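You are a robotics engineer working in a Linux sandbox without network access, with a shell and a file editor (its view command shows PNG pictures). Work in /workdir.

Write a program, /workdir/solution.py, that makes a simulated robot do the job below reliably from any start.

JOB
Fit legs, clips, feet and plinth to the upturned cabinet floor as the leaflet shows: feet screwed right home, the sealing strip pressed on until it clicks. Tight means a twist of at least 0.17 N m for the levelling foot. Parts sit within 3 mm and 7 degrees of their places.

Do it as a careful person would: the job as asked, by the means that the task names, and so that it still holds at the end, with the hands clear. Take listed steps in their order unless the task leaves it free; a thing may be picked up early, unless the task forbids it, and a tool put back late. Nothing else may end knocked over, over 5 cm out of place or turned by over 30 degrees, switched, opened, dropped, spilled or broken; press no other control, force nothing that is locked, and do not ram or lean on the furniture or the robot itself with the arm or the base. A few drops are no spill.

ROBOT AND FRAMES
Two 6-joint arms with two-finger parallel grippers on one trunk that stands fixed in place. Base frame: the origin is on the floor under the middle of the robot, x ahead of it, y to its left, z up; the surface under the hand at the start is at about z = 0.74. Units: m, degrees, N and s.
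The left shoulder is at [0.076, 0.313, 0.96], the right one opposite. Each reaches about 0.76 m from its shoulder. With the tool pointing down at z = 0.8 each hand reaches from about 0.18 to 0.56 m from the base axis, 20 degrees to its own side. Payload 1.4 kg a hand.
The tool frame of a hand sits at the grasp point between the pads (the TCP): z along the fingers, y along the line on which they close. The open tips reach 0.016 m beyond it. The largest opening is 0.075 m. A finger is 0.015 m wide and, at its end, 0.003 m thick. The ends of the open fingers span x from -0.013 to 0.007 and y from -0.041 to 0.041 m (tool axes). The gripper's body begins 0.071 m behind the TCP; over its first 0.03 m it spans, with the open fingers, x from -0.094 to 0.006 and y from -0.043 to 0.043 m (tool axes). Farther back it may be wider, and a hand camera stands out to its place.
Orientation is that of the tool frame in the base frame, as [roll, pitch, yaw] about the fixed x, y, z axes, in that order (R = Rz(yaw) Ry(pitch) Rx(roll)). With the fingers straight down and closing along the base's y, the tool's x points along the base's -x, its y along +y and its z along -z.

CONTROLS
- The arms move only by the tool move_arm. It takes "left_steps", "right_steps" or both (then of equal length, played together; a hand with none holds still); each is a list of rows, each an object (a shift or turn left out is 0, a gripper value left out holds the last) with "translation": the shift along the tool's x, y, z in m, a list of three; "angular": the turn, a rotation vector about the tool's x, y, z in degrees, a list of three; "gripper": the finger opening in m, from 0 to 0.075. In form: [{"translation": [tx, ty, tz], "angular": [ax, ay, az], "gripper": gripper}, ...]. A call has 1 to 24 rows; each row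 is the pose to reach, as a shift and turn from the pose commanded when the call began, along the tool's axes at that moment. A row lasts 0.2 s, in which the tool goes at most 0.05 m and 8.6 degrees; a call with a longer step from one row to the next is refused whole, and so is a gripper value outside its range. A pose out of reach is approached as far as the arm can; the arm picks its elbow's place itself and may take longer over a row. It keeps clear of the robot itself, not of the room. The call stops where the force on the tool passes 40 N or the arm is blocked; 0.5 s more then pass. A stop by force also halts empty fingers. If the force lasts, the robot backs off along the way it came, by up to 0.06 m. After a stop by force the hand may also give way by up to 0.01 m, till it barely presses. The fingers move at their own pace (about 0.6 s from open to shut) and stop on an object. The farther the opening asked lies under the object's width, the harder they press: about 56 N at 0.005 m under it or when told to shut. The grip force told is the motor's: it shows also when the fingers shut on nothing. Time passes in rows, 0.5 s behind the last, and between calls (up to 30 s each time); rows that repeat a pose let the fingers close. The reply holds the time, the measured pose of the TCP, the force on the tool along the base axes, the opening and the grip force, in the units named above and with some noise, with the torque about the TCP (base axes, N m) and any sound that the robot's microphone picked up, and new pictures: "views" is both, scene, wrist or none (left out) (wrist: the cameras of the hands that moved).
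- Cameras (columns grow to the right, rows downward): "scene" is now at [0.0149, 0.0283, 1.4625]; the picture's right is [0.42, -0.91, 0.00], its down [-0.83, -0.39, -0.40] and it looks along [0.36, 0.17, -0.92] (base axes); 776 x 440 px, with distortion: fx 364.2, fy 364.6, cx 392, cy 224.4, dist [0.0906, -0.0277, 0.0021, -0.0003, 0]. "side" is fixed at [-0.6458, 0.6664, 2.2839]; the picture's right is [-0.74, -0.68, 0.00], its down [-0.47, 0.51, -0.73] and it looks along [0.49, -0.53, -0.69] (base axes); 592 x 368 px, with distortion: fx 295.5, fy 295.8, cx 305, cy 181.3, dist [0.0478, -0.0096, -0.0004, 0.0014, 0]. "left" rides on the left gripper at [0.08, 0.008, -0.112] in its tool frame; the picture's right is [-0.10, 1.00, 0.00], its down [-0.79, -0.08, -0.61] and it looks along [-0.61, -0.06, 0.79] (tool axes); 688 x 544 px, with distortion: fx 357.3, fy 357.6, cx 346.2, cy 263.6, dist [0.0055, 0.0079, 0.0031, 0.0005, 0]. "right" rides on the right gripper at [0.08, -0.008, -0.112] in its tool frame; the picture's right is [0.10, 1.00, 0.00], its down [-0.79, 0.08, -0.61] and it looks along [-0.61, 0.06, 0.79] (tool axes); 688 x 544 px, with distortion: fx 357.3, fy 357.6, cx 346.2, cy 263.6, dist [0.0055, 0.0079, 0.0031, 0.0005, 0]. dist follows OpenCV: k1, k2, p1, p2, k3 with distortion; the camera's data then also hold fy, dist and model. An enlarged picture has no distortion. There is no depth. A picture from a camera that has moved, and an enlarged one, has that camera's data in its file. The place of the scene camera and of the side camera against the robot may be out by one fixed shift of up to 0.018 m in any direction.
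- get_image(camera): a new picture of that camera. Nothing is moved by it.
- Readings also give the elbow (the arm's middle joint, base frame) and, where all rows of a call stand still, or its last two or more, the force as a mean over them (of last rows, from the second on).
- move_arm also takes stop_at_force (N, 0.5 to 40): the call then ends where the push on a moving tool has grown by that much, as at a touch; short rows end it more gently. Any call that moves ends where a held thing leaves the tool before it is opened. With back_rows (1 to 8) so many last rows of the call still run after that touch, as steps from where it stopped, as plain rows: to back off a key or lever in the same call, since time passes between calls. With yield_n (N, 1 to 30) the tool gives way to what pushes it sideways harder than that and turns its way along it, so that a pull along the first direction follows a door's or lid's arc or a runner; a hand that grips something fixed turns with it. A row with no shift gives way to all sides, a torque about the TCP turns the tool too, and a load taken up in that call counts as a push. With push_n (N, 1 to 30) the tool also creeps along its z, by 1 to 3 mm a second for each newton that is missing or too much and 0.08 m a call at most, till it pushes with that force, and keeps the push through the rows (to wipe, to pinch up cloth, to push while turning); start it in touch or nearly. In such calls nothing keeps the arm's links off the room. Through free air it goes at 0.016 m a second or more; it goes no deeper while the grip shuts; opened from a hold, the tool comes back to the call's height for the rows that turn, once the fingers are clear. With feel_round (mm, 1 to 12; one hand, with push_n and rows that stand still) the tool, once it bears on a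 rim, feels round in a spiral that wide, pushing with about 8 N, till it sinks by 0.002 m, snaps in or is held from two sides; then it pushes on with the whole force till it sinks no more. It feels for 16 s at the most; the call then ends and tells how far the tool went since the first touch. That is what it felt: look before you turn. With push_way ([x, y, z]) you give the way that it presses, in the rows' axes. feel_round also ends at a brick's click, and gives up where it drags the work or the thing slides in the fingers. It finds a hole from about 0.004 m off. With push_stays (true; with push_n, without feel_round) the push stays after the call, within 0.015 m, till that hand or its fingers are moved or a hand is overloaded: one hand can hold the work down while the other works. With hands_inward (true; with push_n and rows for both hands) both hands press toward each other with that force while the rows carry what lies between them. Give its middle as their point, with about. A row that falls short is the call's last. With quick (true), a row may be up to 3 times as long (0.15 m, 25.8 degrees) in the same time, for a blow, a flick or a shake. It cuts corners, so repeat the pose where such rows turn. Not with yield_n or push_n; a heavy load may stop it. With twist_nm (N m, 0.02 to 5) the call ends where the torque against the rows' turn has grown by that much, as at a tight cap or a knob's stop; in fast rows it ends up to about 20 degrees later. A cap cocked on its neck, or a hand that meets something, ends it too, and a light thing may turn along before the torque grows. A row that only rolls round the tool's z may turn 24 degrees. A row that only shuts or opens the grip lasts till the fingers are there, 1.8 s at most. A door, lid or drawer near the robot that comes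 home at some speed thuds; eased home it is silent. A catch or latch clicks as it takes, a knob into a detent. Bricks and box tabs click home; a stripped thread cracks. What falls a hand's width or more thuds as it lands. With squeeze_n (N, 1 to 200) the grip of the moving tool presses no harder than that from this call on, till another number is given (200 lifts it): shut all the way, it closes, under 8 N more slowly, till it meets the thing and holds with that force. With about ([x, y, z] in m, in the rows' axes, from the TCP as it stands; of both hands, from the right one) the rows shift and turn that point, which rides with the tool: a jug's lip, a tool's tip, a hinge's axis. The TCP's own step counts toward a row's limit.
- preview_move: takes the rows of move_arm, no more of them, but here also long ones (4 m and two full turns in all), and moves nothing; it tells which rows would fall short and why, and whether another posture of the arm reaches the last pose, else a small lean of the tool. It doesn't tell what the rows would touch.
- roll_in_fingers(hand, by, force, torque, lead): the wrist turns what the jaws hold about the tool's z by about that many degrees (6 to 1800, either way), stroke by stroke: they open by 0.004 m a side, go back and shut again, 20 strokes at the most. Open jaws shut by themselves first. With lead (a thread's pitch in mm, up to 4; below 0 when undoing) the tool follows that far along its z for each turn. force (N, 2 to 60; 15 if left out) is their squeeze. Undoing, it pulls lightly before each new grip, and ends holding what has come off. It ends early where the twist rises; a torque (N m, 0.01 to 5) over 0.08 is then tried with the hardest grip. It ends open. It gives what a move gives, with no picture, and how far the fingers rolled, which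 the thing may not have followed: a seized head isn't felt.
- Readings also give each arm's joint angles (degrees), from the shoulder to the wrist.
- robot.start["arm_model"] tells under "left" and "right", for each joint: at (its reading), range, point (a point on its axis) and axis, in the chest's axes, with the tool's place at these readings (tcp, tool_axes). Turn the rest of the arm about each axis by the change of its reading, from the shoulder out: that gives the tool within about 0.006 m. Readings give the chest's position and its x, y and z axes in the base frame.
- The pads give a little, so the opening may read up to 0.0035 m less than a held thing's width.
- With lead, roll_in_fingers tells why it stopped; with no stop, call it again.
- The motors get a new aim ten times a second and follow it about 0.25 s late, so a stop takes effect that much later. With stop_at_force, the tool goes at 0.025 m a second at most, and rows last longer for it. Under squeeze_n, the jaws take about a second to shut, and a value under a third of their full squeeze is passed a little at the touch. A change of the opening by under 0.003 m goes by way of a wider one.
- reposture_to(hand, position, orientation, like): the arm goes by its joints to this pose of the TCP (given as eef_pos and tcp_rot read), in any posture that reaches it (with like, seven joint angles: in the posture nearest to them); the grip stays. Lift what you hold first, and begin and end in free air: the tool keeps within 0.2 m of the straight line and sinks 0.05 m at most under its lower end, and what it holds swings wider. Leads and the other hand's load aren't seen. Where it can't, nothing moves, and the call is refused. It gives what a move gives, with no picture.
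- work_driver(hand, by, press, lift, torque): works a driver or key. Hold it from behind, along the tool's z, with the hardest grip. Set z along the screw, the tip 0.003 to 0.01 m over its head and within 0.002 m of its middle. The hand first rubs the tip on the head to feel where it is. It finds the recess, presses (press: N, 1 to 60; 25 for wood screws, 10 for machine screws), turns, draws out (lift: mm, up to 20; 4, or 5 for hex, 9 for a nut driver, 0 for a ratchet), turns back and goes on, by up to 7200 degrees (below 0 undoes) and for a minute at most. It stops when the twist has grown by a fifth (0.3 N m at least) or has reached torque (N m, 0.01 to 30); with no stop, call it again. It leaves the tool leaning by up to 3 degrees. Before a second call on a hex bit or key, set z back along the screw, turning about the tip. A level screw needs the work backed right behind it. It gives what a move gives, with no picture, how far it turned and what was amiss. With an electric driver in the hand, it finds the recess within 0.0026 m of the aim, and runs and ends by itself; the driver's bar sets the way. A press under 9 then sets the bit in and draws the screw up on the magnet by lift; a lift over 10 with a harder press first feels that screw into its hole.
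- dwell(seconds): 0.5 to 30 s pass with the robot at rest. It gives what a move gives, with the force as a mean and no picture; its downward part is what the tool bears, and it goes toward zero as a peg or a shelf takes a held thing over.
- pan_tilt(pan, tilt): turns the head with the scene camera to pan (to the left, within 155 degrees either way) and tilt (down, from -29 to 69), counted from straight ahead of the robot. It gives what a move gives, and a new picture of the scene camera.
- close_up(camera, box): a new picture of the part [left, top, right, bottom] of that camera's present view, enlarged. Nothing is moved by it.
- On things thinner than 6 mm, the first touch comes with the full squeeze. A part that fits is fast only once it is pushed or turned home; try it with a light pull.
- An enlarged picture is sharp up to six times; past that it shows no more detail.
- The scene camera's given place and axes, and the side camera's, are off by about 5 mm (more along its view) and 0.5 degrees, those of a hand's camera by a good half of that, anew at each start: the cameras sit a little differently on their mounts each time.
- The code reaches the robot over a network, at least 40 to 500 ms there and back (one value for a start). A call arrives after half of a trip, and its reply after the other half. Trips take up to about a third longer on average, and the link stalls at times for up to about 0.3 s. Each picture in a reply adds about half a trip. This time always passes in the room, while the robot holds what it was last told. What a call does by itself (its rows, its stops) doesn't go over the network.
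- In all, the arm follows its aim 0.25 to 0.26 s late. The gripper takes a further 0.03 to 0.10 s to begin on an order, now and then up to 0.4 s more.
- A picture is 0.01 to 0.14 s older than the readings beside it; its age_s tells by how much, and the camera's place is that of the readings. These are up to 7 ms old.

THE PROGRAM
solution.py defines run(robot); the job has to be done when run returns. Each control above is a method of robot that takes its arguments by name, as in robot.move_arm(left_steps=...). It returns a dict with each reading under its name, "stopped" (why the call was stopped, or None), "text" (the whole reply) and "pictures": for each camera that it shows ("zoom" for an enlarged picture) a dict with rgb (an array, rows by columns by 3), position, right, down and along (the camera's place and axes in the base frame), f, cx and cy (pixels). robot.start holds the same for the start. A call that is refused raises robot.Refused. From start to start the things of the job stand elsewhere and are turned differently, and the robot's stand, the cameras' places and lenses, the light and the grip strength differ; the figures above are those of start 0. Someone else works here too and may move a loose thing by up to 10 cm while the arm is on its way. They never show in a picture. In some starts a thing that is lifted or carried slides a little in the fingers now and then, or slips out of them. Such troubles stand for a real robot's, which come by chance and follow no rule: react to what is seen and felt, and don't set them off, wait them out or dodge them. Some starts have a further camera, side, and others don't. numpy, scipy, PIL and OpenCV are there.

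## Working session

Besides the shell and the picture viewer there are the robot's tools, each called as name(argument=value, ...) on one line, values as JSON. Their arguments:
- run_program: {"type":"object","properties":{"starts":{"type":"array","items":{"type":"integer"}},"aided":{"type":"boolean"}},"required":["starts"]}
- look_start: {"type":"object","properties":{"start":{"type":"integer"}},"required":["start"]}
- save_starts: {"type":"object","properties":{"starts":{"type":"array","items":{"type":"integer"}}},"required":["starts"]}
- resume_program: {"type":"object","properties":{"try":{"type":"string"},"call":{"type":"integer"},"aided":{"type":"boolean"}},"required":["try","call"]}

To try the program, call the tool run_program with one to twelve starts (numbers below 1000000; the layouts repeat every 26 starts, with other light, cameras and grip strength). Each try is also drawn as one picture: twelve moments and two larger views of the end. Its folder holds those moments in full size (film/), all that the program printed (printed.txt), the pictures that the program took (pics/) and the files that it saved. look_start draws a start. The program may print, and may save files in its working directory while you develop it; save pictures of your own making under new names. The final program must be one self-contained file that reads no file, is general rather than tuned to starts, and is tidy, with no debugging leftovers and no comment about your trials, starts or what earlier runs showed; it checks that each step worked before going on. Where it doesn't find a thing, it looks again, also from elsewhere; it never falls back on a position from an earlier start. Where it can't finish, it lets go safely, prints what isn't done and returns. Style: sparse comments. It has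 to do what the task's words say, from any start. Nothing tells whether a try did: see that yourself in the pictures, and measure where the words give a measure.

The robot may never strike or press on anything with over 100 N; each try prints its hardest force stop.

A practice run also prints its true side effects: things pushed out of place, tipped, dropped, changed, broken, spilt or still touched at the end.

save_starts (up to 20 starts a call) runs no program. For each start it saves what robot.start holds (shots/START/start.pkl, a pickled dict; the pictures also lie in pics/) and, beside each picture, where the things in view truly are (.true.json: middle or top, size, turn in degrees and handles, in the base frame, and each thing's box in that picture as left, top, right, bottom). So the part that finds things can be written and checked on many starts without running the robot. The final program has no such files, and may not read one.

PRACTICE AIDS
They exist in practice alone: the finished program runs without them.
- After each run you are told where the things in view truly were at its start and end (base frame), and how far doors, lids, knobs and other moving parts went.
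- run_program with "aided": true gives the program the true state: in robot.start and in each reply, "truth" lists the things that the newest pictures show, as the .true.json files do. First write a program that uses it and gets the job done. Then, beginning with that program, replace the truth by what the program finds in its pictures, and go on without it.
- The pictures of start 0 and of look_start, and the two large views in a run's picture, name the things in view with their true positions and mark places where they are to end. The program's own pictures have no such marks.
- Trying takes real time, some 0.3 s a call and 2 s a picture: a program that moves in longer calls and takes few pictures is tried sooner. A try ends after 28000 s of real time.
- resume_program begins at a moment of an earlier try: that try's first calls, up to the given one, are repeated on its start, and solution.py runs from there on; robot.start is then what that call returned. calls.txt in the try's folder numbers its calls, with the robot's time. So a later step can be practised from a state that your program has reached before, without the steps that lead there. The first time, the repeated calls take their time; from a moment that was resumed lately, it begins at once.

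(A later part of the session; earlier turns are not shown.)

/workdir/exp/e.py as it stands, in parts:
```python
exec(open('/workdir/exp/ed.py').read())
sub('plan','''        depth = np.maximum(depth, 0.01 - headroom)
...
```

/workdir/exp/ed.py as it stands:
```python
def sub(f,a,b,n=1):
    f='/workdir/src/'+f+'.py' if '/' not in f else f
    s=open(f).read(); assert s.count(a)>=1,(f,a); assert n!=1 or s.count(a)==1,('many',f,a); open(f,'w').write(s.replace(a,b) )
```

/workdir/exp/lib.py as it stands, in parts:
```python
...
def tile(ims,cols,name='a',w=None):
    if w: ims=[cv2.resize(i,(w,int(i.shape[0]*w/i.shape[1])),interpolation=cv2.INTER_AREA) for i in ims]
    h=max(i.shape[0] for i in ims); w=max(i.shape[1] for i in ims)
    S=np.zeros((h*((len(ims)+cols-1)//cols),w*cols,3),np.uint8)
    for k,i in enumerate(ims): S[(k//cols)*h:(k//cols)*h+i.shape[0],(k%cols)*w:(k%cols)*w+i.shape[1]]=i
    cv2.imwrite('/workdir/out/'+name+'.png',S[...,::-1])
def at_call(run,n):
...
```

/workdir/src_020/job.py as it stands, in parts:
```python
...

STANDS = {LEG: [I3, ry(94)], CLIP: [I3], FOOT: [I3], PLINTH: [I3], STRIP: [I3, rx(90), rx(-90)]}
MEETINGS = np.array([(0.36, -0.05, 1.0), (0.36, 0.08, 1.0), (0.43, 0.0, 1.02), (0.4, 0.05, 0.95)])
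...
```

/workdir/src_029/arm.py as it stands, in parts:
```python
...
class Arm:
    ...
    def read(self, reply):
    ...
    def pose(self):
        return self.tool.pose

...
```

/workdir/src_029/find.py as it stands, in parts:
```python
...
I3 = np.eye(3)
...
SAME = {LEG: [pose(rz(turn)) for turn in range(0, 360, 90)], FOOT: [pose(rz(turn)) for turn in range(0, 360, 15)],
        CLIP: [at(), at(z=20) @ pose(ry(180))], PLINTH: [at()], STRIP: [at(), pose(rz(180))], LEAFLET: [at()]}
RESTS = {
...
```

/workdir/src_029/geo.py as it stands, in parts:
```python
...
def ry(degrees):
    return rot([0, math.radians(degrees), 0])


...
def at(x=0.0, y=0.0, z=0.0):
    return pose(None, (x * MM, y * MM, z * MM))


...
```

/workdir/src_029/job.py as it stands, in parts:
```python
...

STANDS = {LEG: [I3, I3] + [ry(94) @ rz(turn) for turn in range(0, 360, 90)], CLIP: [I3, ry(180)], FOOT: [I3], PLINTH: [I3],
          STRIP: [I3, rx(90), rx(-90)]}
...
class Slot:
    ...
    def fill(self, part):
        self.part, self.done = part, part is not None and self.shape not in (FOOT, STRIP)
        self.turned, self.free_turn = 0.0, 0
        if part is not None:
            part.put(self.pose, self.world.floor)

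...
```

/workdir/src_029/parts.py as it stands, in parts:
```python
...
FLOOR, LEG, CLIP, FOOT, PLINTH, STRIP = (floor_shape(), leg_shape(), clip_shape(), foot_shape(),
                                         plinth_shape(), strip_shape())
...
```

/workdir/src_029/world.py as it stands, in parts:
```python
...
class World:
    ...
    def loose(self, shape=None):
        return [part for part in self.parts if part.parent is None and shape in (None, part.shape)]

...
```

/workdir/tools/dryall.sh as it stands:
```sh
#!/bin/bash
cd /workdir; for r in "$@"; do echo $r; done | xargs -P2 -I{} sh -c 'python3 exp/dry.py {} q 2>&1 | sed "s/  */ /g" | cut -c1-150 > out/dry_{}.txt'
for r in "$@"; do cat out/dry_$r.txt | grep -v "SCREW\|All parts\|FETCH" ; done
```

```bash
cd /workdir && ls runs/029_start1051 runs/029_start1051/pics | head -30; ls runs/029_start1051/pics | wc -l; ls runs/029_start1051/film; grep -n "SAME\[" src/*.py | cut -c1-170; cat runs/029_start1052/printed.txt
```

```text
runs/029_start1051:
calls.txt
film
film.png
pics
printed.txt
solution.py

runs/029_start1051/pics:
000_left.json
000_left.png
000_right.json
000_right.png
000_scene.json
000_scene.png
006_scene.json
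006_scene.png
007_zoom.json
007_zoom.png
008_zoom.json
008_zoom.png
009_zoom.json
009_zoom.png
010_zoom.json
010_zoom.png
013_right.json
013_right.png
014_right.json
014_right.png
015_right.json
318
00_0s.png
01_66s.png
02_104s.png
03_170s.png
04_265s.png
05_415s.png
06_574s.png
07_788s.png
08_971s.png
09_1198s.png
10_1400s.png
11_1630s.png
src/find.py:190:    return min(gap(A, B @ same)[1] for same in SAME[shape])
src/job.py:165:                    poses = np.array(SAME[shape][::1 + 2 * (shape is FOOT)])[:, None] @ grasps.poses
src/job.py:444:        same, options = np.array(SAME[shape]), []
src/job.py:499:        rest, arm.exit = min((rest @ same for same in SAME[part.shape]), key=lambda T: gap(T, part.pose)[1]), [arm.pose]
src/job.py:608:        same = min(SAME[slot.shape], key=lambda same: gap(slot.pose @ same, part.pose)[1])
src/plan.py:118:    return np.array([tree.query((same @ poses).reshape(-1, 16))[1] for same in SAME[shape]])
src/world.py:343:        part.local = min((found.local @ same for same in SAME[shape]), key=lambda T: gap(T, part.local)[1])
Trouble: the leg is not where it was
Trouble: the clip is not seen in the hand
Trouble: the clip is not seen in the hand
Trouble: the foot is not in its place
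Trouble: the plinth is not where it was
All parts are fitted.
```

View /workdir/runs/029_start1051/film.png

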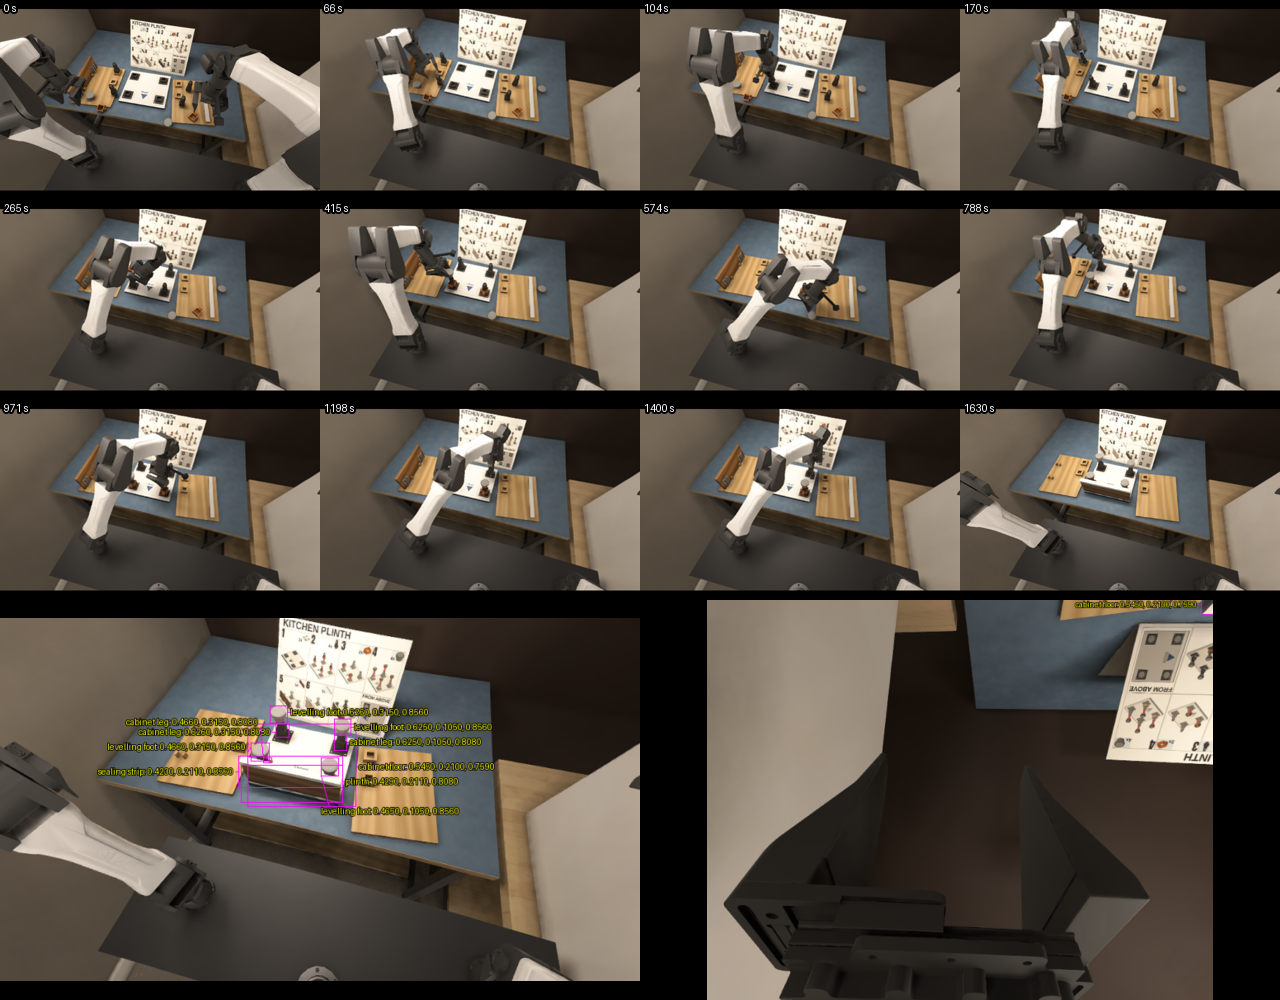

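```bash
cd /workdir && cat > tools/pt.py <<'E'
# pt.py RUN t0 t1 [w cols] -> tiles the hand pictures taken between two robot times
import sys,glob,cv2,numpy as np,os
run,t0,t1=sys.argv[1],float(sys.argv[2]),float(sys.argv[3]); w,cols=(int(sys.argv[4]),int(sys.argv[5])) if len(sys.argv)>4 else (250,6)
T={int(l.split()[0]):float(l.split()[1]) for l in open(f'/workdir/runs/{run}/calls.txt') if l[0].isdigit()}
ims=[]
for f in sorted(glob.glob(f'/workdir/runs/{run}/pics/*.png'),key=lambda f:int(os.path.basename(f).split('_')[0])):
    n,cam=os.path.basename(f)[:-4].split('_'); n=int(n)
    if cam in('left','right') and t0<=T.get(n,-1)<=t1:
        i=cv2.imread(f); i=cv2.resize(i,(w,int(w*544/688)),interpolation=cv2.INTER_AREA); cv2.putText(i,'%d %s %.0fs'%(n,cam[0],T[n]),(3,13),0,0.45,(0,255,255),1); ims.append(i)
h=ims[0].shape[0]; S=np.zeros((h*((len(ims)+cols-1)//cols),w*cols,3),np.uint8)
for k,i in enumerate(ims): S[k//cols*h:k//cols*h+h,k%cols*w:k%cols*w+w]=i
cv2.imwrite('/workdir/out/'+os.environ.get('O','a')+'.png',S); print(len(ims))
E
python3 tools/pt.py 029_start1051 280 460 220 6; O=b python3 tools/pt.py 029_start1052 330 760 180 8
```

```text
16
37
```

View /workdir/out/a.png

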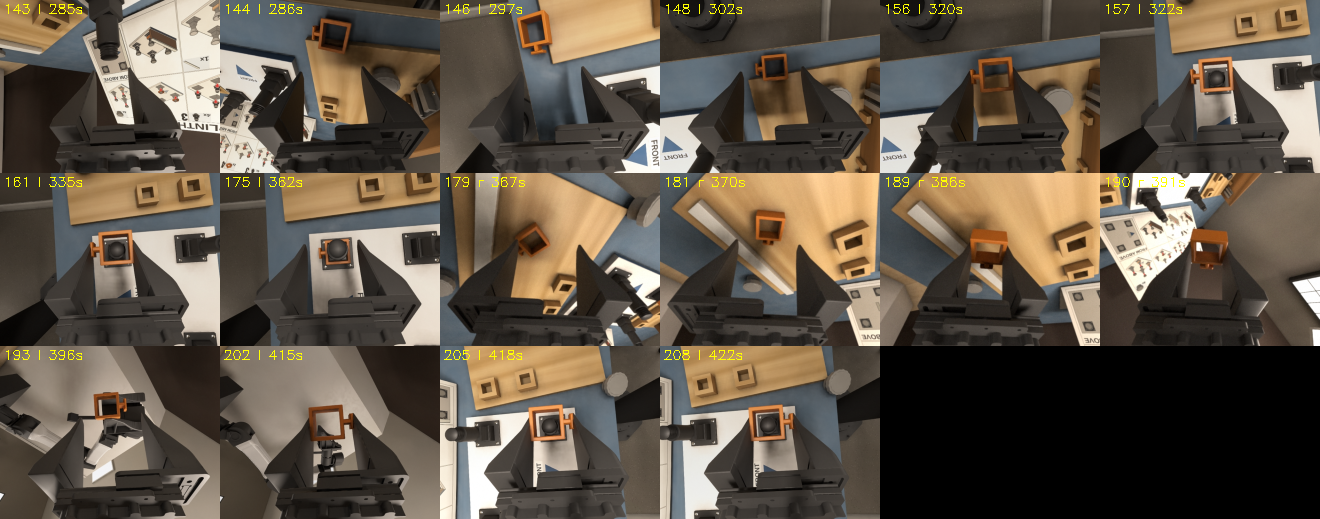

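View /workdir/out/b.png

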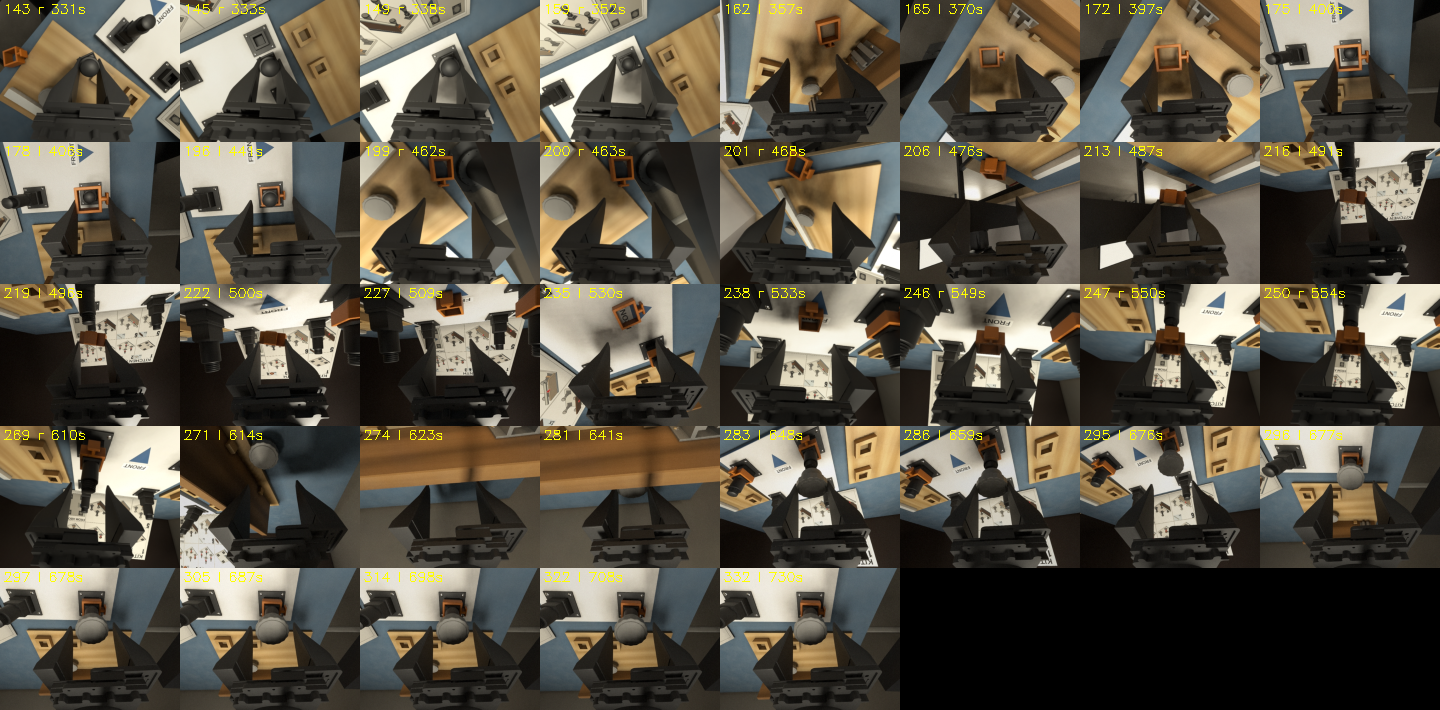

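```bash
cd /workdir && ls -d runs/02[3-6]_start{11,13,24} 2>/dev/null; python3 - <<'E'
exec(open('/workdir/exp/ed.py').read())
sub('find',"CLIP: [at(), at(z=20) @ pose(ry(180))], PLINTH","CLIP: [at()], PLINTH")
sub('job',"CLIP: [I3, ry(180)], FOOT","CLIP: [I3], FOOT")
E
cat > exp/hook5.py <<'E'
for sl in job.slots[:4]:
    if sl.part is None: sl.fill(job.world.loose(sl.shape)[0])
    sl.part.local=sl.seat; sl.done=True
for sl in job.slots[6:]: sl.done=True
E
for s in 11 13 24; do ls -d runs/02[3-6]_start$s | tail -1; done | xargs -n1 basename > /tmp/extra; HOOK=exp/hook5.py tools/dryall.sh $(cat /tmp/extra) 027_start{1,3,4,5,12,15,16,19,20,21,23} 028_start{0,2,6,7,8,9,10,14,17,18,22,25}
```

```text
runs/024_start11
runs/024_start24
runs/025_start24
runs/026_start13
runs/026_start24
[42 68] DELIVER clip right [('insert', inf), ('hand_over', inf), ('set_down', 19.7)]
024_start11 calls 517 sim 893 cpu 40
[448 760] DELIVER plinth left [('insert', inf), ('hand_over', 59.1), ('set_down', 9.0)]
026_start13 calls 483 sim 814 cpu 33
[37 53] travel left [0.26 0.17 0.89] 6 cut 6.1
026_start24 calls 437 sim 749 cpu 13
[10 16] DELIVER clip left [('insert', inf), ('insert', 14.2)]
027_start1 calls 492 sim 836 cpu 30
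[430 746] DELIVER plinth left [('insert', inf), ('hand_over', 58.9), ('set_down', 8.7)]
027_start3 calls 465 sim 799 cpu 31
[443 762] DELIVER plinth left [('insert', inf), ('hand_over', 49.7), ('set_down', 10.2)]
027_start4 calls 478 sim 818 cpu 24
[450 780] DELIVER plinth left [('insert', inf), ('hand_over', 19.2)]
027_start5 calls 480 sim 835 cpu 13
[462 783] DELIVER plinth left [('insert', inf), ('hand_over', 51.6), ('set_down', 14.8)]
027_start12 calls 500 sim 849 cpu 31
[41 70] DELIVER clip left [('insert', 13.1)]
[486 855] DELIVER plinth left [('insert', inf), ('hand_over', 34.6)]
[498 880] DELIVER plinth right [('insert', inf), ('hand_over', inf), ('set_down', 19.1)]
027_start15 calls 536 sim 944 cpu 15
027_start16 calls 454 sim 791 cpu 29
[39 63] DELIVER clip left [('insert', inf), ('hand_over', inf), ('set_down', 18.6)]
027_start19 calls 499 sim 833 cpu 20
027_start20 calls 442 sim 757 cpu 89
[38 55] DELIVER clip left [('insert', 14.2)]
027_start21 calls 492 sim 830 cpu 13
[37 52] DELIVER clip left [('insert', 13.9)]
027_start23 calls 443 sim 764 cpu 41
028_start0 calls 444 sim 766 cpu 65
[427 742] DELIVER plinth left [('insert', inf), ('hand_over', 19.5)]
028_start2 calls 459 sim 809 cpu 23
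[438 752] DELIVER plinth left [('insert', inf), ('hand_over', 29.6)]
[450 779] DELIVER plinth right [('insert', inf), ('hand_over', 45.8), ('set_down', 13.3)]
028_start6 calls 487 sim 841 cpu 22
[10 15] DELIVER clip right [('insert', inf), ('insert', 14.6)]
[38 55] DELIVER clip left [('insert', inf), ('hand_over', inf), ('set_down', 21.1)]
[55 81] DELIVER clip left [('insert', 12.7)]
[360 632] DELIVER foot left [('insert', inf), ('hand_over', 20.1)]
[461 819] DELIVER plinth left [('insert', inf), ('hand_over', 45.0), ('set_down', 11.9)]
028_start7 calls 499 sim 882 cpu 38
028_start8 calls 460 sim 788 cpu 8
[38 56] DELIVER clip left [('insert', inf), ('hand_over', inf), ('set_down', 17.8)]
028_start9 calls 460 sim 791 cpu 16
028_start10 calls 463 sim 795 cpu 17
028_start14 calls 488 sim 821 cpu 8
028_start17 calls 444 sim 773 cpu 19
[354 597] DELIVER foot right [('insert', inf), ('hand_over', inf), ('set_down', 18.6)]
028_start18 calls 489 sim 826 cpu 19
[38 59] DELIVER clip left [('insert', inf), ('hand_over', inf), ('set_down', 20.3)]
[373 644] DELIVER foot left [('insert', inf), ('hand_over', 43.7), ('set_down', 11.1)]
028_start22 calls 505 sim 871 cpu 37
[37 54] DELIVER clip left [('insert', inf), ('hand_over', inf), ('set_down', 20.3)]
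[482 827] DELIVER plinth left [('insert', inf), ('hand_over', 34.6)]
[494 853] DELIVER plinth right [('insert', inf), ('hand_over', 40.4), ('set_down', 14.3)]
028_start25 calls 530 sim 914 cpu 18
```

```bash
cd /workdir && cat final.sh && ./final.sh && diff solution.py final_029.py; ls
```

```text
#!/bin/bash
cd /workdir; cat src/{geo,shape,vision,parts,arm,plan,find,world,job}.py | grep -v '#D$' > solution.py; python3 -c "import ast;ast.parse(open('solution.py').read())"; wc -l solution.py
grep -n "LOG\|SHOT\|REPORT\|DEBUG\|TRUTH\|HEARD\|CHECKPOINT\|ONTROUBLE\|\btw(\|open(\|truth\|os\.\|sys\." solution.py
python3 -m pyflakes solution.py 2>/dev/null
2755 solution.py
build.sh
exp
final.sh
final_029.py
out
pics
runs
shots
solution.py
src
src_018
src_019
src_020
src_021
src_023
src_025
src_026
src_027
src_028
src_029
start0
tools
```

```bash
cd /workdir && diff solution.py final_029.py; rm -rf src_030; cp -r src src_030; cp solution.py final_030.py; python3 -c "
import importlib.util as u
s=u.spec_from_file_location('s','solution.py'); m=u.module_from_spec(s); s.loader.exec_module(m); print('ok', m.run)"
```

```text
1408c1408
<         CLIP: [at()], PLINTH: [at()], STRIP: [at(), pose(rz(180))], LEAFLET: [at()]}
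---
>         CLIP: [at(), at(z=20) @ pose(ry(180))], PLINTH: [at()], STRIP: [at(), pose(rz(180))], LEAFLET: [at()]}
1998c1998
< STANDS = {LEG: [I3, I3] + [ry(94) @ rz(turn) for turn in range(0, 360, 90)], CLIP: [I3], FOOT: [I3], PLINTH: [I3],
---
> STANDS = {LEG: [I3, I3] + [ry(94) @ rz(turn) for turn in range(0, 360, 90)], CLIP: [I3, ry(180)], FOOT: [I3], PLINTH: [I3],
ok <function run at 0x7fc6e3cc42c0>
```

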